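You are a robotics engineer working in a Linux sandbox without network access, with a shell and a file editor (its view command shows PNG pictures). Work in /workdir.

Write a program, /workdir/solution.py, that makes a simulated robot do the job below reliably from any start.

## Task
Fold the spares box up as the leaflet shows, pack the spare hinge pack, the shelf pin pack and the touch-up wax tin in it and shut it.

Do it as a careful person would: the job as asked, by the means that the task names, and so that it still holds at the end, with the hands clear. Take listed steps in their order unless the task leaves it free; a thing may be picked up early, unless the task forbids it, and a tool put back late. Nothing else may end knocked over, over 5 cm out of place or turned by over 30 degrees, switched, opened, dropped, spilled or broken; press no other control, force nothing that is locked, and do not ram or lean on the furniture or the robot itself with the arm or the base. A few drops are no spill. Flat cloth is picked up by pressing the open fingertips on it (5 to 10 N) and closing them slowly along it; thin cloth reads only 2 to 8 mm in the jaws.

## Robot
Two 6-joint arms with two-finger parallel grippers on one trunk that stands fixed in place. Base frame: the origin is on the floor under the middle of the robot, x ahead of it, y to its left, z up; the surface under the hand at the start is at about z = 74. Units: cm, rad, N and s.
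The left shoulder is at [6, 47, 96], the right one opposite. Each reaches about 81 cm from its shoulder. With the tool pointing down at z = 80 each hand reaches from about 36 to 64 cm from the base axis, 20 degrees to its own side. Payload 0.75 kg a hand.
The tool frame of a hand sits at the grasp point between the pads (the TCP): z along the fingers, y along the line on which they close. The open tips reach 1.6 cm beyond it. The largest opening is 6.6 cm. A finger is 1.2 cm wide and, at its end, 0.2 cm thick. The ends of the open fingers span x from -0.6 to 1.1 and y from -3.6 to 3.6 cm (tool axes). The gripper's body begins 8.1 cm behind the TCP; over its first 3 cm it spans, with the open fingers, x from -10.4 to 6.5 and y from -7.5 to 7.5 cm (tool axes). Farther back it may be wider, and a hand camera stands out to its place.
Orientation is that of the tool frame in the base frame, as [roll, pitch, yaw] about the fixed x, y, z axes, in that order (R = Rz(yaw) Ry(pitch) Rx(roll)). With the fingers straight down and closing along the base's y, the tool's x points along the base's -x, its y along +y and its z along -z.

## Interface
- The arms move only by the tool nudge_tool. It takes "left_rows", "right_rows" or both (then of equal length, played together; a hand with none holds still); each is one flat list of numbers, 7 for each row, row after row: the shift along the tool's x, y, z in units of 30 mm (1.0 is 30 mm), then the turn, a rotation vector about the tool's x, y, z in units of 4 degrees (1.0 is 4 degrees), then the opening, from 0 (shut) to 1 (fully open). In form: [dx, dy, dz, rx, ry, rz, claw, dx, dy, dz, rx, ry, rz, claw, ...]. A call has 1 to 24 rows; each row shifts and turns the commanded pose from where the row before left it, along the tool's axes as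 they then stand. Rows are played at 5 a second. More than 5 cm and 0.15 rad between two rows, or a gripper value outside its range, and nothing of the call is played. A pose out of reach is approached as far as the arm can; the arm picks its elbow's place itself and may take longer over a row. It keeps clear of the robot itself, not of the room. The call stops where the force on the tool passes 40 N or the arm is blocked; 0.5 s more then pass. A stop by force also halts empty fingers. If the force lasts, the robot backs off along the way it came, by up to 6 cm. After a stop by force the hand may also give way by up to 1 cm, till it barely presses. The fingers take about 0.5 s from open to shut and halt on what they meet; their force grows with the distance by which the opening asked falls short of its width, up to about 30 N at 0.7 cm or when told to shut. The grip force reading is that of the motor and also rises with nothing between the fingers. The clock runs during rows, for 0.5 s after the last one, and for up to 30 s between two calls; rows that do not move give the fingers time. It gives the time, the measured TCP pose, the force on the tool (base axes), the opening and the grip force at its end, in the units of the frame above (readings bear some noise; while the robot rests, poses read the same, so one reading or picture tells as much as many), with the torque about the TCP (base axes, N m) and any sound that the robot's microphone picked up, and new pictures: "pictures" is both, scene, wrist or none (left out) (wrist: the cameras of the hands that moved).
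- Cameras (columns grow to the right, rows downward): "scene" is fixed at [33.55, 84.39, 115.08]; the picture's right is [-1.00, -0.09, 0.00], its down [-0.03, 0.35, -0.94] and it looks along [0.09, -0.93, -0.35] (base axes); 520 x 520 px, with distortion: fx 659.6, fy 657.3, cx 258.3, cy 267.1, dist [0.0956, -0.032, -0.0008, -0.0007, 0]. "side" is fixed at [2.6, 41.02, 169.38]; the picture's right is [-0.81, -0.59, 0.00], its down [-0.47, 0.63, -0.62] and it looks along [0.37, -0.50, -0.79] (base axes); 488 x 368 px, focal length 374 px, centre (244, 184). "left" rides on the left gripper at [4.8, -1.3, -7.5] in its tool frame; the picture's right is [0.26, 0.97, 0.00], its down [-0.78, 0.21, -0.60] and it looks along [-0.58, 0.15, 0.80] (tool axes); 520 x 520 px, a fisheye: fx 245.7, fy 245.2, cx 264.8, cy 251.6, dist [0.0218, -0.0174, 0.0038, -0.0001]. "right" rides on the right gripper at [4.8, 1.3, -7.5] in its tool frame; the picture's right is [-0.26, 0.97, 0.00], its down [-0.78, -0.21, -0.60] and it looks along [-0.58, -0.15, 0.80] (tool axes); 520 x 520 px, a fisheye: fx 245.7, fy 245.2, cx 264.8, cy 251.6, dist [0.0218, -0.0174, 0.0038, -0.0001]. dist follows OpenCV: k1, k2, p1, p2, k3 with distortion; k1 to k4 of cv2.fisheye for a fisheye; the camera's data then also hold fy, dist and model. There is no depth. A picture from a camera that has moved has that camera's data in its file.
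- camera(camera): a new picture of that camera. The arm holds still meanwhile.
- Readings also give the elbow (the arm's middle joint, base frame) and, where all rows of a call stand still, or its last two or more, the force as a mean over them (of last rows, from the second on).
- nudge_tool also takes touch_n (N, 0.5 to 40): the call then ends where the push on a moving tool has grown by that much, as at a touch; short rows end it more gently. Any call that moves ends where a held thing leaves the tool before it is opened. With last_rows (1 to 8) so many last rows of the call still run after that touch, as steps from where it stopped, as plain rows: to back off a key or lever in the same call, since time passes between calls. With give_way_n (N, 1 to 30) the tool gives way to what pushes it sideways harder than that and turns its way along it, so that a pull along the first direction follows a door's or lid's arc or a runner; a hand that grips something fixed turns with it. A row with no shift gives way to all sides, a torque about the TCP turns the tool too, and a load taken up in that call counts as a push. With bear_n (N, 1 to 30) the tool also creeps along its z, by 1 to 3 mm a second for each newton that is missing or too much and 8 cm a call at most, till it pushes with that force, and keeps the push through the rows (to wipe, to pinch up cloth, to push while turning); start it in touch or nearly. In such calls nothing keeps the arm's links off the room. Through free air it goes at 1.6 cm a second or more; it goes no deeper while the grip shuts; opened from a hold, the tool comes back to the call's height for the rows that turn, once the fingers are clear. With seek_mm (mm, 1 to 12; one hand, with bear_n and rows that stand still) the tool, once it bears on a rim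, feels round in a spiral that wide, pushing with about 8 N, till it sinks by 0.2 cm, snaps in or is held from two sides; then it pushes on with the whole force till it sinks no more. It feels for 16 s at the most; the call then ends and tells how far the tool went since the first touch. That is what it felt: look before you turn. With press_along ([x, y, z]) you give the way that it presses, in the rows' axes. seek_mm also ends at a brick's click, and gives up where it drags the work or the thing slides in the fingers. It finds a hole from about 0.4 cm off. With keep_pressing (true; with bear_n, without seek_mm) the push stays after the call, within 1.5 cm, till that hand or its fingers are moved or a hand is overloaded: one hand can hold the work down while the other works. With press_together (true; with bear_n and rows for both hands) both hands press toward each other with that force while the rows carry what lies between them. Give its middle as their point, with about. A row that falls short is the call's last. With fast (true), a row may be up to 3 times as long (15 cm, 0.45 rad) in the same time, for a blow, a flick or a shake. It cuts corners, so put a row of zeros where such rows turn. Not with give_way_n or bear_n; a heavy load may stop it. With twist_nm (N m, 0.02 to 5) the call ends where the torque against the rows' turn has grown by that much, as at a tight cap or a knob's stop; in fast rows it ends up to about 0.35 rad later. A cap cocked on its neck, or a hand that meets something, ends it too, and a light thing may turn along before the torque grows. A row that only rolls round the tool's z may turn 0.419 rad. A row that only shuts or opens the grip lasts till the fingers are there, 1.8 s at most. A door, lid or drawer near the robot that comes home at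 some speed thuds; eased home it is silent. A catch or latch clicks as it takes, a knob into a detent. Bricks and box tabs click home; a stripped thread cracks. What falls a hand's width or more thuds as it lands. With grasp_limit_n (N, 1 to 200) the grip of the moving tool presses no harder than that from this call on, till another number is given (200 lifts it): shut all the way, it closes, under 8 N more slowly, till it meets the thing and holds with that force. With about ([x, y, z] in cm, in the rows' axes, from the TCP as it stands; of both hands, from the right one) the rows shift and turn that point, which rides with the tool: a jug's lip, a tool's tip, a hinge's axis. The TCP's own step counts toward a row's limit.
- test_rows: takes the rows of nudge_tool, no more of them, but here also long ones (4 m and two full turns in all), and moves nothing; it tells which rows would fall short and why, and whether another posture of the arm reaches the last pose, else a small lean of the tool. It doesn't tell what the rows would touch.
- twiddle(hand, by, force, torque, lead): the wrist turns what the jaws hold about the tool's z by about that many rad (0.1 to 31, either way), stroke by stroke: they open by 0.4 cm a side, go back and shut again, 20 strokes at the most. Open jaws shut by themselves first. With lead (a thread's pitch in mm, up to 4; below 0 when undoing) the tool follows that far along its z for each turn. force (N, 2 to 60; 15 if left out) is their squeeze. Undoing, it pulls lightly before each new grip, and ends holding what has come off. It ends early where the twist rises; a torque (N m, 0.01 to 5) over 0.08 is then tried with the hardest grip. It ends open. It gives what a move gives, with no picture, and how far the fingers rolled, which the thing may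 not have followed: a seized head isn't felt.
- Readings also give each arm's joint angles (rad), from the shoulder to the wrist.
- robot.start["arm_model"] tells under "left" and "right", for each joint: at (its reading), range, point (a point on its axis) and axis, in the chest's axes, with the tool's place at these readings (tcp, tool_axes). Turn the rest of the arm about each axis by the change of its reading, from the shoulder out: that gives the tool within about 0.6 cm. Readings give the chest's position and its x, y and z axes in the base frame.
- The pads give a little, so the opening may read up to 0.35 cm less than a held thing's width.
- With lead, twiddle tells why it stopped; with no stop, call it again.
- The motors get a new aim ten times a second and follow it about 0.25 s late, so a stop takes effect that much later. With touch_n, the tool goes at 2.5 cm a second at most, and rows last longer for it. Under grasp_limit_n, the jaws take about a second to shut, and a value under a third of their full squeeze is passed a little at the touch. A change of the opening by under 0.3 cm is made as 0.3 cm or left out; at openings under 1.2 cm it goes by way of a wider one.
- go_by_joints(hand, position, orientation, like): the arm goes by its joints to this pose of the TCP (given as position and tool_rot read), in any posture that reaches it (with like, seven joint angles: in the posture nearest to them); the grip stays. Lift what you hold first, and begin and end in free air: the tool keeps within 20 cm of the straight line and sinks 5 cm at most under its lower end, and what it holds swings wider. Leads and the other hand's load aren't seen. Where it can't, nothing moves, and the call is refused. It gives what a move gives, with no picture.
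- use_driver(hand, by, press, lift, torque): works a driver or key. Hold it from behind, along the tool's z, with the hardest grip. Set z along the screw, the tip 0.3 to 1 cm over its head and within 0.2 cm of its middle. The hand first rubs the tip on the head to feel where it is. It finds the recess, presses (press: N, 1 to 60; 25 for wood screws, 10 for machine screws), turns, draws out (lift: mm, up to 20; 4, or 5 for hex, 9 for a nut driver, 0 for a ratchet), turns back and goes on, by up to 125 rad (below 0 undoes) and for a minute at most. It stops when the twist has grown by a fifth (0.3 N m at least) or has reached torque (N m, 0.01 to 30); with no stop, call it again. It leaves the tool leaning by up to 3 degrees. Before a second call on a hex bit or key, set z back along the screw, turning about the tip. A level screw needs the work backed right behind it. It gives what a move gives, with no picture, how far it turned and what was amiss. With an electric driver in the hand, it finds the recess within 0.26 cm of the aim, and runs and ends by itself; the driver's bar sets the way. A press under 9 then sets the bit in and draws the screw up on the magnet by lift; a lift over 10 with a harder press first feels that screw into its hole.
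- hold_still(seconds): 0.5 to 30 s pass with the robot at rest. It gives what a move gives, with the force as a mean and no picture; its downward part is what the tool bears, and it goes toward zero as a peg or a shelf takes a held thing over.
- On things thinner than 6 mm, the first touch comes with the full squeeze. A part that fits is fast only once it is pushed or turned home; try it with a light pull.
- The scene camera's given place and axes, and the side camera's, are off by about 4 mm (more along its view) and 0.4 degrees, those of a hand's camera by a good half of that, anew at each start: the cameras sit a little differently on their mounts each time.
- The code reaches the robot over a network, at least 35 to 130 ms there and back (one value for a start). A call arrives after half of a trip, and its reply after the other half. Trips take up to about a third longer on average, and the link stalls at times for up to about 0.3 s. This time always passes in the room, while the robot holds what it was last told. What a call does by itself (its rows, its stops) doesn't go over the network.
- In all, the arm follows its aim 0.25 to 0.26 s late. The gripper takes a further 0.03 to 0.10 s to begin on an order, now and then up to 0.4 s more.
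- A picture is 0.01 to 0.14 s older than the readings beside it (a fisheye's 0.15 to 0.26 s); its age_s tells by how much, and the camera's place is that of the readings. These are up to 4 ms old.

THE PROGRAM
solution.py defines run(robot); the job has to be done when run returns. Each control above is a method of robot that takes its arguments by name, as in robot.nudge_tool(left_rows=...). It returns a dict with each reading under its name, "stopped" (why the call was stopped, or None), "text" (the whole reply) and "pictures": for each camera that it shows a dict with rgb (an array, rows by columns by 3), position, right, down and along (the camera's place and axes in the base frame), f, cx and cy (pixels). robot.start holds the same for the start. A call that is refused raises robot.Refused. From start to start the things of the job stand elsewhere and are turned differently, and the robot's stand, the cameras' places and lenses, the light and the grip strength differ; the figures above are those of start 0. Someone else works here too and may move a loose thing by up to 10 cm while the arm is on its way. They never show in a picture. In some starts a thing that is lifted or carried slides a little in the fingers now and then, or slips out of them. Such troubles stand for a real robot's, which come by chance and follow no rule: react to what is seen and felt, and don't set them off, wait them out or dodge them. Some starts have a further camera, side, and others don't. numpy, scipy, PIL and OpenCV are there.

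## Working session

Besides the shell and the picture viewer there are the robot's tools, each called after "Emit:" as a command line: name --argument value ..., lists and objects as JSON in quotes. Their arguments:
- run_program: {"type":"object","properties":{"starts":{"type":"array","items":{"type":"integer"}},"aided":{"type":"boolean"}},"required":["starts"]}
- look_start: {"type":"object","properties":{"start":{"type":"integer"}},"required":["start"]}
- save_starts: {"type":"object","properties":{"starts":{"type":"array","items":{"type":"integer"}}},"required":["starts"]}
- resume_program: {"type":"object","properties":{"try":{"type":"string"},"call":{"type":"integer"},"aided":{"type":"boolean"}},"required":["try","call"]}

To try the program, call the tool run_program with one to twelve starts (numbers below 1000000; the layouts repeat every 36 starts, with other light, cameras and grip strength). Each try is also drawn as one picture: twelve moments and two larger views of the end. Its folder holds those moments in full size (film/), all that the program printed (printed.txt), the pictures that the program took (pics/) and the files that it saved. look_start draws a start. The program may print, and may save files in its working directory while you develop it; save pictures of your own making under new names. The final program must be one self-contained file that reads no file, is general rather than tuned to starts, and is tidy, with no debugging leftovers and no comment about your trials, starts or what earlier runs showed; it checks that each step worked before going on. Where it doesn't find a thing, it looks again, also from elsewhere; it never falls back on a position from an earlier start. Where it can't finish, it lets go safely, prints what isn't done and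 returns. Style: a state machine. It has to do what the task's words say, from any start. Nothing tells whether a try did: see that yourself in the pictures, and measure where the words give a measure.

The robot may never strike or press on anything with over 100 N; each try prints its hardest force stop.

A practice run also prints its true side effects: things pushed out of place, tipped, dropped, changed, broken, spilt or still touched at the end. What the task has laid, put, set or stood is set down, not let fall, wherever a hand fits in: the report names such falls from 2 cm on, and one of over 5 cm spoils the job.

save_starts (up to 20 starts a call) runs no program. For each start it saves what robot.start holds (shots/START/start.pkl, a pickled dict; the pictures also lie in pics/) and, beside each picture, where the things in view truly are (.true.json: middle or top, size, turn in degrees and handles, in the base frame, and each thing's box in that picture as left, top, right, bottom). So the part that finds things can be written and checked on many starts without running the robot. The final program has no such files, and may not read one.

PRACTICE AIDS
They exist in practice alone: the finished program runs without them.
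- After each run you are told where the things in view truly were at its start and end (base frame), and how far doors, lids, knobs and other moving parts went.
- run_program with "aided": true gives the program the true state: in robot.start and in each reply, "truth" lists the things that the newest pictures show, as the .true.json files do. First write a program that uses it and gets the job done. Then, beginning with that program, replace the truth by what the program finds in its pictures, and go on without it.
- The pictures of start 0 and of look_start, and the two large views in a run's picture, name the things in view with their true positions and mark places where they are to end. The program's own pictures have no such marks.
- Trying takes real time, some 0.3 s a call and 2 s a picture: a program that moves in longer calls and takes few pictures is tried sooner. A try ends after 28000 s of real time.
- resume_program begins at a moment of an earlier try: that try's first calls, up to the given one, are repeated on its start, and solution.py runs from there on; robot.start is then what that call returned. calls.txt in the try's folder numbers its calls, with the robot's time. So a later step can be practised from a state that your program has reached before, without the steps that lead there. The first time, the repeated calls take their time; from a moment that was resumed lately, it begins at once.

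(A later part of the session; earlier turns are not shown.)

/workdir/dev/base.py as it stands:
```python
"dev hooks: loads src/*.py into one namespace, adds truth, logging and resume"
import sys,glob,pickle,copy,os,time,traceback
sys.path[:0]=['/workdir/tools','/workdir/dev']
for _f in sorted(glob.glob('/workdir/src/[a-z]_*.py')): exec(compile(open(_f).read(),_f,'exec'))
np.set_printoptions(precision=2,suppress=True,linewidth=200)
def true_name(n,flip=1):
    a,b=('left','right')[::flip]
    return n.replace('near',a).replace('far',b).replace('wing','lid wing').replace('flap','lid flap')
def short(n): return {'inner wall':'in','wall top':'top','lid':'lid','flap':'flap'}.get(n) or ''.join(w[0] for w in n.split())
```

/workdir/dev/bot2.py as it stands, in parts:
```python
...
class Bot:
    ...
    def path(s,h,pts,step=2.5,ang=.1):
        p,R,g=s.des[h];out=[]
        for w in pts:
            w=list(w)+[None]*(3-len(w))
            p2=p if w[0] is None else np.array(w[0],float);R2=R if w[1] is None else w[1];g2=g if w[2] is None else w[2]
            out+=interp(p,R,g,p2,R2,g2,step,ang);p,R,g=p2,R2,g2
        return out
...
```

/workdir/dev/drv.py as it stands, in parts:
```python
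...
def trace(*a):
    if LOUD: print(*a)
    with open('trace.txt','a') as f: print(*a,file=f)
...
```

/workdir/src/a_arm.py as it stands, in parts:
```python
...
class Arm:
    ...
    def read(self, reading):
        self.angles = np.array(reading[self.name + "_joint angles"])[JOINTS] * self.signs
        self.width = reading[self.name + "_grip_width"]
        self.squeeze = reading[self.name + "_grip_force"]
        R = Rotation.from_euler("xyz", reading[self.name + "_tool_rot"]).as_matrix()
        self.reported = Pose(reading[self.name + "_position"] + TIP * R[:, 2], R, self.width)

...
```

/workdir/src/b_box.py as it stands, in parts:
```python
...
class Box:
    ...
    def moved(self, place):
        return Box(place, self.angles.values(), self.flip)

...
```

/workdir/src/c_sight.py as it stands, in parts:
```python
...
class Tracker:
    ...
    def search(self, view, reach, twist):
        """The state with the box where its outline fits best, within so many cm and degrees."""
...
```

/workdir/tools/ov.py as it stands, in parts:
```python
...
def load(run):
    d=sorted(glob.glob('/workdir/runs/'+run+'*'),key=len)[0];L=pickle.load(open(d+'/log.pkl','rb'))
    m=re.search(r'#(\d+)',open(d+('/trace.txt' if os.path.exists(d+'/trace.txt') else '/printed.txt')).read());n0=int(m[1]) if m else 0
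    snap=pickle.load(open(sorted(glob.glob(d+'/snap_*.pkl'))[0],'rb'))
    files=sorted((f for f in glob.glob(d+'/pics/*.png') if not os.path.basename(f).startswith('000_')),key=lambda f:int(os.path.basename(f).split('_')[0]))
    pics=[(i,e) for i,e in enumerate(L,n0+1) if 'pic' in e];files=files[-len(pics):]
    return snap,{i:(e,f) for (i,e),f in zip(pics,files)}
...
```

Emit:
run_program --starts '[51,54,59,60,49]' --aided true

```text
start 51: the program ran to its end; ended at 1798 s after 860 calls; force stops 0; side effects: none; picture: runs/092_start51/film.png
truly, at the start (base frame, cm): spares box middle [41.2, -15.9, 74.1], turned 25.0 degrees; spare hinge pack middle [54.2, -40.2, 75.2], turned -63.0 degrees; spares box inside top [41.1, -15.7, 74.3], turned 25.0 degrees; shelf pin pack middle [30.0, -42.4, 75.1], turned 71.0 degrees; touch-up wax tin middle [48.4, 27.4, 75.2], turned 35.0 degrees; spares box lid middle [32.0, 4.2, 74.1], turned to 0.0 degrees (shut 90.0, open 0.0); spares box left lid wing middle [21.6, -0.1, 74.1], turned to 0.0 degrees (shut 90.0, open 0.0); spares box back wall middle [36.5, -5.6, 74.1], turned to -0.0 degrees (shut 90.0, open 0.0); spares box left back ear middle [25.3, -10.8, 74.1], turned to 0.0 degrees (shut 90.0, open 0.0); spares box lid flap middle [27.6, 13.6, 74.1], turned to 0.0 degrees (shut 90.0, open 0.0); spares box right lid wing middle [42.1, 9.2, 74.1], turned to 0.0 degrees (shut 90.0, open 0.0); spares box right back ear middle [47.7, -0.5, 74.1], turned to 0.0 degrees (shut 90.0, open 0.0); spares box left front ear middle [34.7, -31.2, 74.1], turned to -0.0 degrees (shut 90.0, open 0.0); spares box left side middle [30.0, -21.0, 74.1], turned to 0.0 degrees (shut 90.0, open 0.0);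 spares box inner wall middle [48.4, -31.6, 74.1], turned to -0.0 degrees (shut 90.0, open 0.0); spares box wall top middle [47.2, -28.9, 74.1], turned to -0.0 degrees (shut 90.0, open 0.0)
truly, at the end (base frame, cm): spares box middle [38.2, -6.4, 74.1], turned 4.0 degrees; spare hinge pack middle [42.0, -5.9, 75.5], turned 95.0 degrees; spares box inside top [38.2, -6.3, 74.3], turned 4.0 degrees; shelf pin pack middle [34.8, -10.1, 75.4], turned 94.0 degrees; touch-up wax tin middle [34.0, -3.0, 75.5], turned -84.0 degrees; spares box wall top middle [38.9, -14.7, 79.5], turned to 81.2 degrees (shut 90.0, open 0.0); spares box left front ear middle [32.1, -15.2, 76.8], turned to 89.6 degrees (shut 90.0, open 0.0); spares box front wall middle [38.9, -15.1, 76.8], turned to 89.5 degrees (shut 90.0, open 0.0); spares box inner wall middle [38.8, -14.4, 76.9], turned to 98.0 degrees (shut 90.0, open 0.0); spares box lid flap middle [38.8, -13.9, 76.8], turned to 85.9 degrees (shut 90.0, open 0.0); spares box left side middle [28.6, -7.2, 76.8], turned to 89.5 degrees (shut 90.0, open 0.0); spares box left lid wing middle [29.1, -6.7, 77.1], turned to 91.1 degrees (shut 90.0, open 0.0); spares box lid middle [38.2, -5.7, 79.2], turned to 93.9 degrees (shut 90.0, open 0.0); spares box right side middle [47.9, -5.7, 76.8], turned to 89.5 degrees (shut 90.0, open 0.0); spares box back wall middle [37.6, 2.3, 76.8], turned to 87.7 degrees (shut 90.0, open 0.0); spares box left back ear middle [30.9, 1.4, 76.8], turned to 89.6 degrees (shut 90.0, open 0.0)
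truly, parts that move: spares box lid turns from 90 (shut) to 0 (open) degrees: 0 at the start, -1.4 to 93.9 on the way, 93.9 at the end; spares box left lid wing turns from 90 (shut) to 0 (open) degrees: 0 at the start, 0 to 153.5 on the way, 91.1 at the end; spares box back wall turns from 90 (shut) to 0 (open) degrees: -0 at the start, -0.6 to 90.5 on the way, 87.7 at the end; spares box left back ear turns from 90 (shut) to 0 (open) degrees: 0 at the start, -34 to 149.3 on the way, 89.6 at the end; spares box lid flap turns from 90 (shut) to 0 (open) degrees: 0 at the start, -12.9 to 125.6 on the way, 85.9 at the end; spares box right lid wing turns from 90 (shut) to 0 (open) degrees: 0 at the start, 0 to 154.8 on the way, 91.6 at the end; spares box right back ear turns from 90 (shut) to 0 (open) degrees: 0 at the start, -30.1 to 146.1 on the way, 89.5 at the end; spares box left front ear turns from 90 (shut) to 0 (open) degrees: -0 at the start, -34.1 to 142.1 on the way, 89.6 at the end
END 860 128 gap 0

start 54: the program ran to its end; ended at 1828 s after 869 calls; force stops 0; side effects: none; picture: runs/092_start54/film.png
truly, at the start (base frame, cm): spares box middle [36.7, -9.2, 74.1], turned 9.0 degrees; spare hinge pack middle [49.9, -36.2, 75.2], turned -118.0 degrees; spares box inside top [36.6, -9.0, 74.3], turned 9.0 degrees; shelf pin pack middle [30.2, -35.1, 75.1], turned 154.0 degrees; touch-up wax tin middle [39.2, 42.9, 75.2], turned -127.0 degrees; spares box back wall middle [35.0, 2.0, 74.1], turned to -0.0 degrees (shut 90.0, open 0.0); spares box lid middle [33.4, 12.7, 74.1], turned to 0.0 degrees (shut 90.0, open 0.0); spares box right lid wing middle [44.4, 14.7, 74.1], turned to 0.0 degrees (shut 90.0, open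 0.0); spares box right back ear middle [47.1, 3.8, 74.1], turned to 0.0 degrees (shut 90.0, open 0.0); spares box left lid wing middle [22.2, 11.4, 74.1], turned to 0.0 degrees (shut 90.0, open 0.0); spares box left back ear middle [22.8, 0.1, 74.1], turned to 0.0 degrees (shut 90.0, open 0.0); spares box inner wall middle [39.3, -26.2, 74.1], turned to -0.0 degrees (shut 90.0, open 0.0); spares box lid flap middle [31.8, 22.9, 74.1], turned to 0.0 degrees (shut 90.0, open 0.0); spares box wall top middle [38.8, -23.3, 74.1], turned to -0.0 degrees (shut 90.0, open 0.0); spares box right side middle [48.9, -7.3, 74.1], turned to 0.0 degrees (shut 90.0, open 0.0); spares box left side middle [24.5, -11.0, 74.1], turned to 0.0 degrees (shut 90.0, open 0.0)
truly, at the end (base frame, cm): spares box middle [38.9, -4.3, 74.1], turned 0.0 degrees; spare hinge pack middle [42.8, -4.1, 75.5], turned -91.0 degrees; spares box inside top [38.9, -4.2, 74.3], turned 0.0 degrees; shelf pin pack middle [35.1, -7.7, 75.4], turned -90.0 degrees; touch-up wax tin middle [35.2, -1.0, 75.5], turned 163.0 degrees; spares box wall top middle [38.9, -12.7, 79.5], turned to 80.2 degrees (shut 90.0, open 0.0); spares box left front ear middle [32.1, -12.6, 76.8], turned to 89.6 degrees (shut 90.0, open 0.0); spares box front wall middle [38.9, -13.0, 76.8], turned to 89.6 degrees (shut 90.0, open 0.0); spares box inner wall middle [38.9, -12.3, 77.0], turned to 98.9 degrees (shut 90.0, open 0.0); spares box lid flap middle [38.9, -11.9, 76.7], turned to 85.5 degrees (shut 90.0, open 0.0); spares box left side middle [29.3, -4.3, 76.8], turned to 89.6 degrees (shut 90.0, open 0.0); spares box left lid wing middle [29.8, -3.8, 77.1], turned to 92.9 degrees (shut 90.0, open 0.0); spares box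 lid middle [38.9, -3.6, 79.2], turned to 94.3 degrees (shut 90.0, open 0.0); spares box left back ear middle [32.3, 4.1, 76.8], turned to 89.6 degrees (shut 90.0, open 0.0); spares box back wall middle [39.0, 4.4, 76.8], turned to 87.7 degrees (shut 90.0, open 0.0); spares box right back ear middle [45.7, 3.9, 76.8], turned to 89.6 degrees (shut 90.0, open 0.0)
truly, parts that move: spares box back wall turns from 90 (shut) to 0 (open) degrees: -0 at the start, -0.1 to 90.5 on the way, 87.7 at the end; spares box lid turns from 90 (shut) to 0 (open) degrees: 0 at the start, -1.5 to 94.3 on the way, 94.3 at the end; spares box right lid wing turns from 90 (shut) to 0 (open) degrees: 0 at the start, 0 to 154.1 on the way, 91.3 at the end; spares box right back ear turns from 90 (shut) to 0 (open) degrees: 0 at the start, -27.9 to 142.8 on the way, 89.6 at the end; spares box left lid wing turns from 90 (shut) to 0 (open) degrees: 0 at the start, 0 to 156.6 on the way, 92.9 at the end; spares box left back ear turns from 90 (shut) to 0 (open) degrees: 0 at the start, -64.8 to 147.4 on the way, 89.6 at the end; spares box inner wall turns from 90 (shut) to 0 (open) degrees: -0 at the start, -0 to 109.4 on the way, 98.9 at the end; spares box lid flap turns from 90 (shut) to 0 (open) degrees: 0 at the start, -11.8 to 126.7 on the way, 85.5 at the end
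END 869 127 gap -0

start 59: the program ran to its end; ended at 2021 s after 934 calls; force stops 1, the hardest at 40 N; side effects: none; picture: runs/092_start59/film.png
truly, at the start (base frame, cm): spares box middle [34.3, -10.2, 74.1], turned -25.0 degrees; spare hinge pack middle [51.5, -36.9, 75.2], turned -121.0 degrees; spares box inside top [34.3, -10.0, 74.3], turned -25.0 degrees; shelf pin pack middle [36.0, -37.3, 75.1], turned 76.0 degrees; touch-up wax tin middle [37.8, 32.5, 75.2], turned 141.0 degrees; spares box left back ear middle [27.8, 5.2, 74.1], turned to 0.0 degrees (shut 90.0, open 0.0); spares box left lid wing middle [33.5, 14.9, 74.1], turned to 0.0 degrees (shut 90.0, open 0.0); spares box back wall middle [39.0, 0.1, 74.1], turned to -0.0 degrees (shut 90.0, open 0.0); spares box lid middle [43.6, 9.9, 74.1], turned to 0.0 degrees (shut 90.0, open 0.0); spares box left side middle [23.1, -5.0, 74.1], turned to 0.0 degrees (shut 90.0, open 0.0); spares box lid flap middle [47.9, 19.3, 74.1], turned to 0.0 degrees (shut 90.0, open 0.0); spares box right lid wing middle [53.9, 5.5, 74.1], turned to 0.0 degrees (shut 90.0, open 0.0); spares box right back ear middle [50.2, -5.2, 74.1], turned to 0.0 degrees (shut 90.0, open 0.0); spares box right front ear middle [40.7, -25.6, 74.1], turned to -0.0 degrees (shut 90.0, open 0.0); spares box inner wall middle [27.0, -25.8, 74.1], turned to -0.0 degrees (shut 90.0, open 0.0); spares box wall top middle [28.2, -23.2, 74.1], turned to -0.0 degrees (shut 90.0, open 0.0)
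truly, at the end (base frame, cm): spares box middle [38.7, -4.6, 74.1], turned 0.0 degrees; spare hinge pack middle [42.2, -4.3, 75.5], turned -90.0 degrees; spares box inside top [38.7, -4.4, 74.3], turned 0.0 degrees; shelf pin pack middle [34.8, -7.8, 75.4], turned 90.0 degrees; touch-up wax tin middle [35.0, -1.0, 75.5], turned 155.0 degrees; spares box wall top middle [38.8, -13.0, 79.5], turned to 82.2 degrees (shut 90.0, open 0.0); spares box left front ear middle [32.0, -13.0, 76.8], turned to 89.6 degrees (shut 90.0, open 0.0); spares box front wall middle [38.8, -13.3, 76.8], turned to 89.5 degrees (shut 90.0, open 0.0); spares box inner wall middle [38.8, -12.6, 76.9], turned to 96.9 degrees (shut 90.0, open 0.0); spares box lid flap middle [38.8, -12.1, 76.8], turned to 86.1 degrees (shut 90.0, open 0.0); spares box right front ear middle [45.5, -12.9, 76.8], turned to 89.6 degrees (shut 90.0, open 0.0); spares box left side middle [29.1, -4.6, 76.8], turned to 89.5 degrees (shut 90.0, open 0.0); spares box left lid wing middle [29.6, -4.2, 77.2], turned to 92.6 degrees (shut 90.0, open 0.0); spares box lid middle [38.7, -3.9, 79.2], turned to 93.7 degrees (shut 90.0, open 0.0); spares box left back ear middle [32.0, 3.7, 76.8], turned to 89.5 degrees (shut 90.0, open 0.0); spares box back wall middle [38.7, 4.2, 76.8], turned to 87.8 degrees (shut 90.0, open 0.0)
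truly, parts that move: spares box left back ear turns from 90 (shut) to 0 (open) degrees: 0 at the start, -44.1 to 141.5 on the way, 89.5 at the end; spares box left lid wing turns from 90 (shut) to 0 (open) degrees: 0 at the start, 0 to 156 on the way, 92.6 at the end; spares box back wall turns from 90 (shut) to 0 (open) degrees: -0 at the start, -0.6 to 90.5 on the way, 87.8 at the end; spares box lid turns from 90 (shut) to 0 (open) degrees: 0 at the start, -1.4 to 93.7 on the way, 93.7 at the end; spares box left side turns from 90 (shut) to 0 (open) degrees: 0 at the start, 0 to 150.7 on the way, 89.5 at the end; spares box lid flap turns from 90 (shut) to 0 (open) degrees: 0 at the start, -13 to 127 on the way, 86.1 at the end; spares box right lid wing turns from 90 (shut) to 0 (open) degrees: 0 at the start, 0 to 152.9 on the way, 90.8 at the end; spares box right back ear turns from 90 (shut) to 0 (open) degrees: 0 at the start, -70.9 to 145.7 on the way, 89.5 at the end
back_wall: stopped in row 13 (left hand): the force on the tool passed its limit at 40 N (the readings are from after the stop); the commanded pose is now the measured one
END 934 141 gap 0

start 60: the program ran to its end; ended at 1982 s after 917 calls; force stops 0; side effects: none; picture: runs/092_start60/film.png
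truly, at the start (base frame, cm): spares box middle [35.6, -7.6, 74.1], turned -4.0 degrees; spare hinge pack middle [59.3, -30.2, 75.2], turned -140.0 degrees; spares box inside top [35.6, -7.4, 74.3], turned -4.0 degrees; shelf pin pack middle [38.6, -55.0, 75.1], turned 3.0 degrees; touch-up wax tin middle [46.1, 37.6, 75.2], turned -54.0 degrees; spares box back wall middle [36.3, 3.7, 74.1], turned to -0.0 degrees (shut 90.0, open 0.0); spares box lid middle [37.0, 14.5, 74.1], turned to 0.0 degrees (shut 90.0, open 0.0); spares box left back ear middle [24.1, 4.5, 74.1], turned to 0.0 degrees (shut 90.0, open 0.0); spares box left lid wing middle [25.8, 15.6, 74.1], turned to 0.0 degrees (shut 90.0, open 0.0); spares box right back ear middle [48.6, 2.9, 74.1], turned to 0.0 degrees (shut 90.0, open 0.0); spares box right lid wing middle [48.3, 14.1, 74.1], turned to 0.0 degrees (shut 90.0, open 0.0); spares box inner wall middle [34.5, -24.8, 74.1], turned to -0.0 degrees (shut 90.0, open 0.0); spares box wall top middle [34.7, -21.9, 74.1], turned to -0.0 degrees (shut 90.0, open 0.0); spares box left side middle [23.3, -6.8, 74.1], turned to 0.0 degrees (shut 90.0, open 0.0); spares box lid flap middle [37.7, 24.8, 74.1], turned to 0.0 degrees (shut 90.0, open 0.0); spares box front wall middle [34.9, -18.9, 74.1], turned to -0.0 degrees (shut 90.0, open 0.0)
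truly, at the end (base frame, cm): spares box middle [38.3, -5.0, 74.1], turned 0.0 degrees; spare hinge pack middle [41.8, -5.3, 75.5], turned 91.0 degrees; spares box inside top [38.2, -4.8, 74.3], turned 0.0 degrees; shelf pin pack middle [34.5, -8.0, 75.4], turned 91.0 degrees; touch-up wax tin middle [34.4, -1.6, 75.5], turned -120.0 degrees; spares box wall top middle [38.3, -13.3, 79.5], turned to 86.1 degrees (shut 90.0, open 0.0); spares box left front ear middle [31.5, -13.3, 76.8], turned to 89.6 degrees (shut 90.0, open 0.0); spares box front wall middle [38.3, -13.7, 76.8], turned to 89.5 degrees (shut 90.0, open 0.0); spares box inner wall middle [38.3, -12.9, 76.9], turned to 93.1 degrees (shut 90.0, open 0.0); spares box lid flap middle [38.3, -12.5, 76.6], turned to 85.2 degrees (shut 90.0, open 0.0); spares box left side middle [28.6, -5.0, 76.8], turned to 89.8 degrees (shut 90.0, open 0.0); spares box left lid wing middle [29.2, -4.6, 77.1], turned to 95.0 degrees (shut 90.0, open 0.0); spares box lid middle [38.2, -4.3, 79.1], turned to 94.6 degrees (shut 90.0, open 0.0); spares box left back ear middle [31.5, 3.3, 76.8], turned to 89.5 degrees (shut 90.0, open 0.0); spares box back wall middle [38.2, 3.8, 76.8], turned to 87.8 degrees (shut 90.0, open 0.0); spares box right side middle [47.9, -4.9, 76.8], turned to 89.7 degrees (shut 90.0, open 0.0)
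truly, parts that move: spares box back wall turns from 90 (shut) to 0 (open) degrees: -0 at the start, -0.7 to 90.5 on the way, 87.8 at the end; spares box lid turns from 90 (shut) to 0 (open) degrees: 0 at the start, -1.6 to 94.6 on the way, 94.6 at the end; spares box left back ear turns from 90 (shut) to 0 (open) degrees: 0 at the start, -57.1 to 145.7 on the way, 89.5 at the end; spares box left lid wing turns from 90 (shut) to 0 (open) degrees: 0 at the start, 0 to 159.7 on the way, 95 at the end; spares box right back ear turns from 90 (shut) to 0 (open) degrees: 0 at the start, -27.9 to 145.9 on the way, 89.5 at the end; spares box right lid wing turns from 90 (shut) to 0 (open) degrees: 0 at the start, 0 to 155.2 on the way, 92.3 at the end; spares box inner wall turns from 90 (shut) to 0 (open) degrees: -0 at the start, -0 to 109.6 on the way, 93.1 at the end; spares box wall top turns from 90 (shut) to 0 (open) degrees: -0 at the start, -0 to 112.6 on the way, 86.1 at the end
END 917 136 gap -3

start 49: the program ran to its end; ended at 1917 s after 891 calls; force stops 0; side effects: none; picture: runs/092_start49/film.png
truly, at the start (base frame, cm): spares box middle [43.3, -8.9, 74.1], turned 15.0 degrees; spare hinge pack middle [54.2, -34.3, 75.2], turned 38.0 degrees; spares box inside top [43.2, -8.7, 74.3], turned 15.0 degrees; shelf pin pack middle [30.1, -32.2, 75.1], turned 115.0 degrees; touch-up wax tin middle [41.2, 35.4, 75.2], turned 143.0 degrees; spares box lid middle [37.5, 12.5, 74.1], turned to 0.0 degrees (shut 90.0, open 0.0); spares box left lid wing middle [26.6, 9.9, 74.1], turned to 0.0 degrees (shut 90.0, open 0.0); spares box back wall middle [40.3, 2.0, 74.1], turned to -0.0 degrees (shut 90.0, open 0.0); spares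 box left back ear middle [28.5, -1.2, 74.1], turned to 0.0 degrees (shut 90.0, open 0.0); spares box lid flap middle [34.8, 22.5, 74.1], turned to 0.0 degrees (shut 90.0, open 0.0); spares box right lid wing middle [48.3, 15.7, 74.1], turned to 0.0 degrees (shut 90.0, open 0.0); spares box left front ear middle [34.3, -23.0, 74.1], turned to -0.0 degrees (shut 90.0, open 0.0); spares box right back ear middle [52.2, 5.2, 74.1], turned to 0.0 degrees (shut 90.0, open 0.0); spares box front wall middle [46.2, -19.8, 74.1], turned to -0.0 degrees (shut 90.0, open 0.0); spares box left side middle [31.4, -12.1, 74.1], turned to 0.0 degrees (shut 90.0, open 0.0); spares box wall top middle [47.0, -22.7, 74.1], turned to -0.0 degrees (shut 90.0, open 0.0)
truly, at the end (base frame, cm): spares box middle [37.7, -4.8, 74.1], turned 0.0 degrees; spare hinge pack middle [50.1, -6.7, 75.2], turned 90.0 degrees; spares box inside top [37.7, -4.6, 74.3], turned 0.0 degrees; shelf pin pack middle [33.9, -8.3, 75.4], turned 89.0 degrees; touch-up wax tin middle [33.8, -1.4, 75.5], turned 63.0 degrees; spares box wall top middle [37.8, -13.1, 79.5], turned to 83.1 degrees (shut 90.0, open 0.0); spares box left front ear middle [31.0, -13.1, 76.8], turned to 89.6 degrees (shut 90.0, open 0.0); spares box front wall middle [37.8, -13.4, 76.8], turned to 89.5 degrees (shut 90.0, open 0.0); spares box inner wall middle [37.8, -12.7, 76.9], turned to 96.1 degrees (shut 90.0, open 0.0); spares box lid flap middle [37.8, -12.3, 76.7], turned to 85.7 degrees (shut 90.0, open 0.0); spares box left side middle [28.1, -4.8, 76.8], turned to 89.6 degrees (shut 90.0, open 0.0); spares box lid middle [37.7, -4.0, 79.2], turned to 94.1 degrees (shut 90.0, open 0.0); spares box left lid wing middle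 [28.6, -4.4, 77.1], turned to 90.9 degrees (shut 90.0, open 0.0); spares box left back ear middle [31.0, 3.6, 76.8], turned to 89.5 degrees (shut 90.0, open 0.0); spares box back wall middle [37.7, 4.0, 76.8], turned to 87.7 degrees (shut 90.0, open 0.0); spares box right side middle [47.3, -4.7, 76.8], turned to 91.0 degrees (shut 90.0, open 0.0)
truly, parts that move: spares box lid turns from 90 (shut) to 0 (open) degrees: 0 at the start, -2 to 94.1 on the way, 94.1 at the end; spares box left lid wing turns from 90 (shut) to 0 (open) degrees: 0 at the start, 0 to 153.2 on the way, 90.9 at the end; spares box back wall turns from 90 (shut) to 0 (open) degrees: -0 at the start, -0.2 to 90.5 on the way, 87.7 at the end; spares box left back ear turns from 90 (shut) to 0 (open) degrees: 0 at the start, -45.8 to 144.4 on the way, 89.5 at the end; spares box lid flap turns from 90 (shut) to 0 (open) degrees: 0 at the start, -12.2 to 125.8 on the way, 85.7 at the end; spares box right lid wing turns from 90 (shut) to 0 (open) degrees: 0 at the start, 0 to 156.5 on the way, 92.9 at the end; spares box left front ear turns from 90 (shut) to 0 (open) degrees: -0 at the start, -45.9 to 146.2 on the way, 89.6 at the end; spares box right back ear turns from 90 (shut) to 0 (open) degrees: 0 at the start, -36.3 to 146.5 on the way, 89.5 at the end
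END 891 131 gap -2
```

```bash
cd /workdir; cat > tools/moved.py <<'E'
"python3 tools/moved.py RUN... : when items jump without being held"
import sys;sys.path[:0]=['/workdir/dev']
from drv import *
for d in sorted(sum((glob.glob('/workdir/runs/'+a+'*') for a in sys.argv[1:]),[])):
    if not os.path.exists(d+'/log.pkl'): continue
    L=pickle.load(open(d+'/log.pkl','rb'));txt=open(d+'/trace.txt').read();n0=int(re.search(r'#(\d+)',txt)[1]);marks=[(int(m[2]),m[1]) for m in re.finditer(r'== (\w+) #(\d+)',txt)]
    for n in('spare hinge pack','shelf pin pack','touch-up wax tin'):
        last=None
        for i,e in enumerate(L,n0+1):
            t=e['T'].get(n)
            if not t or 'arms' not in e: continue
            c=np.array(t['centre'])
            if last is not None and t is not lt:
                held=any(e2['r'][h+'_grip_force']>5 and e2['r'][h+'_grip_width']>3.3 and abs(e2['arms'][h]['load'][2])<1 for e2 in L[max(0,li-n0-1):i-n0] if 'arms' in e2 for h in('left','right'))
                b=e['T'].get('spares box');rel=c[:2]-b['centre'][:2] if b else 0
                if np.linalg.norm(c-last)>2 and not held and np.linalg.norm(rel-lrel)>2:
                    print(d[14:],n[6:],f'{li}..{i}',[s for k,s in marks if k<i][-1],last,'->',c,*['%s%s->%s'%(h[0],(L[i-n0-2].get('arms') or e['arms'])[h]['pose'].p.round(),e['arms'][h]['pose'].p.round()) for h in('left','right') if np.linalg.norm(e['arms'][h]['pose'].p-last)<22])
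            if last is None or t is not lt:
                b=e['T'].get('spares box');lrel=c[:2]-b['centre'][:2] if b else 0;last,li,lt=c,i,t
E
python3 tools/moved.py 071 072 073 084 087 092; sed -n '/== pack/,/== shut/p' runs/092_start49/trace.txt | cut -c1-110
```

```text
071_start12 up wax tin 714..716 pack [53.1 34.8 75.2] -> [49.4 29.2 75.2] l[54. 35. 78.]->[54. 35. 78.]
073_start31 hinge pack 929..930 tuck [ 43.7 -21.2  75.5] -> [ 52.  -34.5  75.5] l[37. -1. 81.]->[37. -1. 81.] r[ 36. -12.  91.]->[ 44. -17.  91.]
073_start31 pin pack 929..930 tuck [ 35.9 -20.3  75.4] -> [ 48.4 -27.6  75.4] l[37. -1. 81.]->[37. -1. 81.] r[ 36. -12.  91.]->[ 44. -17.  91.]
073_start31 up wax tin 929..930 tuck [ 39.3 -14.4  75.5] -> [ 55.1 -27.1  75.5] l[37. -1. 81.]->[37. -1. 81.] r[ 36. -12.  91.]->[ 44. -17.  91.]
073_start34 pin pack 845..847 pack [ 50.8 -47.7  75.1] -> [ 55.7 -49.6  75.1] r[ 51. -48.  78.]->[ 51. -48.  78.]
073_start34 pin pack 848..849 pack [ 56.2 -49.6  75.1] -> [ 53.9 -49.3  76.1] r[ 52. -48.  76.]->[ 51. -48.  74.]
073_start34 pin pack 871..872 pack [ 53.8 -49.3  76.1] -> [ 34.2 -10.2  78.5]
073_start8 pin pack 181..183 sides [ 29.6 -24.   75.1] -> [ 23.1 -31.2  75.1] r[ 29. -24.  78.]->[ 29. -24.  78.]
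092_start49 hinge pack 779..780 pack [43.1 -7.5 75.2] -> [50.  -6.7 75.2] r[26. -8. 77.]->[ 38. -12.  77.]
092_start49 pin pack 779..780 pack [25.1 -1.9 75.4] -> [33.9 -7.3 75.5] r[26. -8. 77.]->[ 38. -12.  77.]
== pack #716 t=1507 fw=89/90? top=77/82 in=100/97 bw=-0/6 flap=67/66 ns=90/90 nW=91/92 nfe=90/90? nbe=86/85 fs
#720   sight hinge 0.05 [-0.21 -0.11] -1 
#723   look r 1p q0.79  @39.4,-7.3,-5 e-0.1,0.0,-0
#726   sight hinge 0.06 [-0.3  -0.03] 0 
#737   sight hinge 0.06 [-0.24  0.04] 1 
#740   sight pin 0.04 [-0.26  0.04] 1 
#746   look r 2p q0.66  @29.9,-0.6,-27 e-0.2,0.0,-0
#750   sight pin 0.09 [-0.25  0.  ] 0 
  stays? no shelf pin pack
#756   sight pin 0.09 [-0.31 -0.03] 0 
  stays? no shelf pin pack
#768   sight pin 0.04 [-0.08  0.07] 0 
#772   sight wax 0.01 [-0.28 -0.12] -76 
#772 slide r [37.5 -4.   0. ]
#784   look r 1p q0.68  @37.6,-3.9,0 e-0.1,-0.1,0
#788   look l 1p q0.78  @37.5,-3.9,0 e-0.2,-0.1,0
#791   sight wax 0.04 [-0.25 -0.07] 56 
#805   sight wax 0.05 [-0.12 -0.14] -7 
== lift_lid #805 t=1667 fw=91/90 top=76/83 in=100/96 bw=4/8 lid=2/-2? flap=67/66? ns=90/90 nW=91/92 nfe=90/90 
#805 press r
#814 crease_lid l
#834   look l 1p q0.88 lid=24/26 @37.5,-4.0,0 e-0.2,-0.1,0
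== shut #834 t=1732 fw=90/90? top=76/83 in=100/96 lid=24/26 flap=66/66 ns=91/90 nW=91/92 nfe=90/90? nbe=85/85 
```

```bash
cd /workdir && python3 - <<'E'
import sys;sys.path[:0]=['/workdir/dev']
from drv import *
L=pickle.load(open('runs/092_start49/log.pkl','rb'))
for i in range(728,748):
    e=L[i-1];T=e['T'];a=e.get('arms')
    print(i,e['kind'][:5],'box',T['spares box']['centre'][:2],T['spares box']['yaw'],'hinge',T['spare hinge pack']['centre'],T['spare hinge pack']['yaw'],*([a['right']['pose'].p.round(1),'w%.1f'%e['r']['right_grip_width'],np.round(e['r']['right_force'])] if a else []),re.findall('heard.*',e['r']['text']))
E
sed -n 1,181p src/d_room.py | sed -n '/^class Item/,$p'
```

```text
728 nudge box [39.5, -7.3] -5.0 hinge [54.2, -34.3, 75.2] 38.0 [ 54.  -34.3  77.8] w6.6 [ 2. -0.  4.] []
729 camer box [39.5, -7.3] -5.0 hinge [54.2, -34.3, 75.2] 38.0 []
730 nudge box [39.5, -7.3] -5.0 hinge [54.2, -34.3, 75.2] 38.0 [ 53.9 -34.3  74.4] w6.6 [2. 0. 3.] []
731 nudge box [39.5, -7.3] -5.0 hinge [54.2, -34.3, 75.2] 38.0 [ 53.9 -34.4  74.4] w4.9 [-4. -2.  6.] []
732 nudge box [30.6, -0.9] -27.0 hinge [43.1, -7.5, 75.2] 85.0 [42.9 -7.6 76.1] w4.9 [-0. -0. 10.] []
733 nudge box [30.6, -0.9] -27.0 hinge [43.1, -7.5, 75.2] 85.0 [42.9 -7.4 75.9] w5.0 [-11. -11.  20.] []
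734 nudge box [30.1, -0.6] -27.0 hinge [43.1, -7.5, 75.2] 85.0 [43.3 -8.  74.7] w5.9 [-2. -2.  6.] []
735 nudge box [30.1, -0.6] -27.0 hinge [43.1, -7.5, 75.2] 85.0 [43.1 -7.5 82.7] w5.9 [ 0.  0. -6.] []
736 nudge box [30.1, -0.6] -27.0 hinge [43.1, -7.5, 75.2] 85.0 [43.  -7.6 82.7] w5.9 [ 1.  1. -6.] []
737 camer box [30.1, -0.6] -27.0 hinge [43.1, -7.5, 75.2] 85.0 []
738 nudge box [30.1, -0.6] -27.0 hinge [43.1, -7.5, 75.2] 85.0 [ 30.7 -22.8  86.2] w6.5 [ 7.  8. -4.] []
739 nudge box [30.1, -0.6] -27.0 hinge [43.1, -7.5, 75.2] 85.0 [ 30.7 -22.8  86.3] w6.5 [ 6.  9. -4.] []
740 camer box [30.1, -0.6] -27.0 hinge [43.1, -7.5, 75.2] 85.0 []
741 nudge box [30.1, -0.6] -27.0 hinge [43.1, -7.5, 75.2] 85.0 [39.9 -2.5 90.7] w6.5 [-14. -17.  -5.] []
742 nudge box [30.1, -0.6] -27.0 hinge [43.1, -7.5, 75.2] 85.0 [39.9 -2.4 90.8] w6.5 [-13. -16.  -3.] []
743 camer box [30.1, -0.6] -27.0 hinge [43.1, -7.5, 75.2] 85.0 []
744 nudge box [30.1, -0.6] -27.0 hinge [43.1, -7.5, 75.2] 85.0 [39.7 -9.9 91.4] w6.5 [11. 12. -0.] []
745 nudge box [30.1, -0.6] -27.0 hinge [43.1, -7.5, 75.2] 85.0 [39.7 -9.9 91.4] w6.5 [ 9. 11. -1.] []
746 camer box [30.1, -0.6] -27.0 hinge [43.1, -7.5, 75.2] 85.0 []
747 nudge box [30.1, -0.6] -27.0 hinge [43.1, -7.5, 75.2] 85.0 [ 33.  -25.4  86. ] w6.5 [ 9.  8. -2.] []
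class Item:
    """A thing to be packed: its looks, its place in the box and where it was last seen."""

    def __init__(self, name, size, berth, tint):
        self.name, self.size, self.berth, self.tint = name, size, berth, tint
        self.round = size[0] == size[1]
        self.centre, self.yaw, self.lying, self.error = None, 0., size, np.inf

    def corners(self, centre, yaw, lying, lowest=0.):
        """The corners of the item, standing on `centre` with this length, width and height."""
        plan = [(x, y) for x in (-1, 1) for y in (-1, 1)]
        if self.round:
            plan = [(cos(a), sin(a)) for a in range(0, 360, 20)]
        points = np.array([(x / 2, y / 2, z) for x, y in plan for z in (lowest, 1)])
        return centre + (points * lying) @ spin(Z, yaw).T

    def points(self):
        return self.corners(self.centre, self.yaw, self.lying)

    def solid(self):
        length, width, _ = spin(Z, self.yaw).T * np.array(self.lying)[:, None] / 2
        return Solid((Z, self.centre + self.lying[2] * Z),
                     *((unit(way), self.centre + way) for way in (length, -length, width, -width)))

    def outlines(self, view):
        """The convex outlines (pixels) of the patches of the item's colour."""
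        shades = np.log(view.colour + .03).transpose(2, 0, 1)
        mask = (self.tint(*shades) & (view.hidden == 0)).astype(np.uint8)
        mask = cv2.morphologyEx(mask, cv2.MORPH_CLOSE, np.ones((5, 5)))
        patches = cv2.findContours(mask, cv2.RETR_EXTERNAL, cv2.CHAIN_APPROX_SIMPLE)[0]
        hulls = sorted(map(cv2.convexHull, patches), key=cv2.contourArea)[-3:]
        return [hull[:, 0].astype(float) for hull in hulls if cv2.contourArea(hull) > 60]

    def sighting(self, view):
        """The best fit of the item's shape to a patch: error (cm), centre, yaw and how it lies.

        Blur shrinks a patch a little all round, and glare or a finger may take a corner off it.
        """
        ways = np.array([(cos(a), sin(a)) for a in range(0, 360, 15)]).T
        length, width, height = self.size
        shapes = [(self.size, 0, 0), (self.size, 1, 0)] if self.round else \
            [(self.size, 0, 0), ((length, height, width), 0, .05), ((width, height, length), 0, .05)]
        best = np.inf, None, 0, None
        for outline in self.outlines(view):
            flat = view.on_plane(outline, TABLE + height)
            middle, (a, b), yaw = cv2.minAreaRect(flat[:, :2].astype(np.float32))
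            if not (12 < middle[0] < 90 and abs(middle[1]) < 75 and max(a, b) < 2.5 * length):
                continue
            scale = np.linalg.norm(view.eye - flat.mean(0)) / view.focus[0]
            for lying, lowest, odds in shapes:
                def excess(place):
                    corners = self.corners(np.array([*place[:2], TABLE]), place[2], lying, lowest)
                    pixels = (view.project(corners) @ ways).max(0) - (outline @ ways).max(0)
                    return scale * (pixels - np.clip(np.median(pixels), 0, 3))

                def misfit(place):
                    gaps = excess(place)
                    return np.minimum(gaps, .2 * np.arctan(gaps / .2))

                for start in (yaw, yaw + 90)[:1 if self.round else 2]:
                    fit = least_squares(misfit, [*middle, start], x_scale=[1, 1, 10], max_nfev=20)
                    gaps = np.sort(excess(fit.x))
                    error = np.sqrt(np.mean(gaps[:18] ** 2)) + .02 * gaps[-1] + odds
                    if error < best[0]:
                        best = error, np.array([*fit.x[:2], TABLE]), fit.x[2], lying
        return best

    def stays(self, view):
        """Whether the picture shows the item's top where it was last seen."""
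        top = view.project(self.corners(self.centre, self.yaw, np.subtract(self.lying, (1.8, 1.8, 0)), 1))
        return any(all(cv2.pointPolygonTest(outline.astype(np.float32), tuple(pixel), False) > 0 for pixel in top)
                   for outline in self.outlines(view))

    def spot(self, view):
        """Notes the item's place if the picture shows it better than the pictures before."""
        sighting = self.sighting(view)
        if sighting[0] < min(self.error, .9):
            self.error, self.centre, self.yaw, self.lying = sighting


def is_blue(red, green, blue):
    return (red < green - .12) & (blue > green + .12)


def is_red(red, green, blue):
    return red > green + .42


def is_green(red, green, blue):
    return (red + blue < 2 * green - .17) & (np.abs(red - blue) < .2) & (green > -1.7)


def items():
    return [Item("spare hinge pack", (9.5, 5., 2.4), (3.6, 0), is_blue),
            Item("shelf pin pack", (6., 4.2, 2.2), (-3.8, -3.4), is_red),
            Item("touch-up wax tin", (4.8, 4.8, 2.4), (-3.8, 3.7), is_green)]
```

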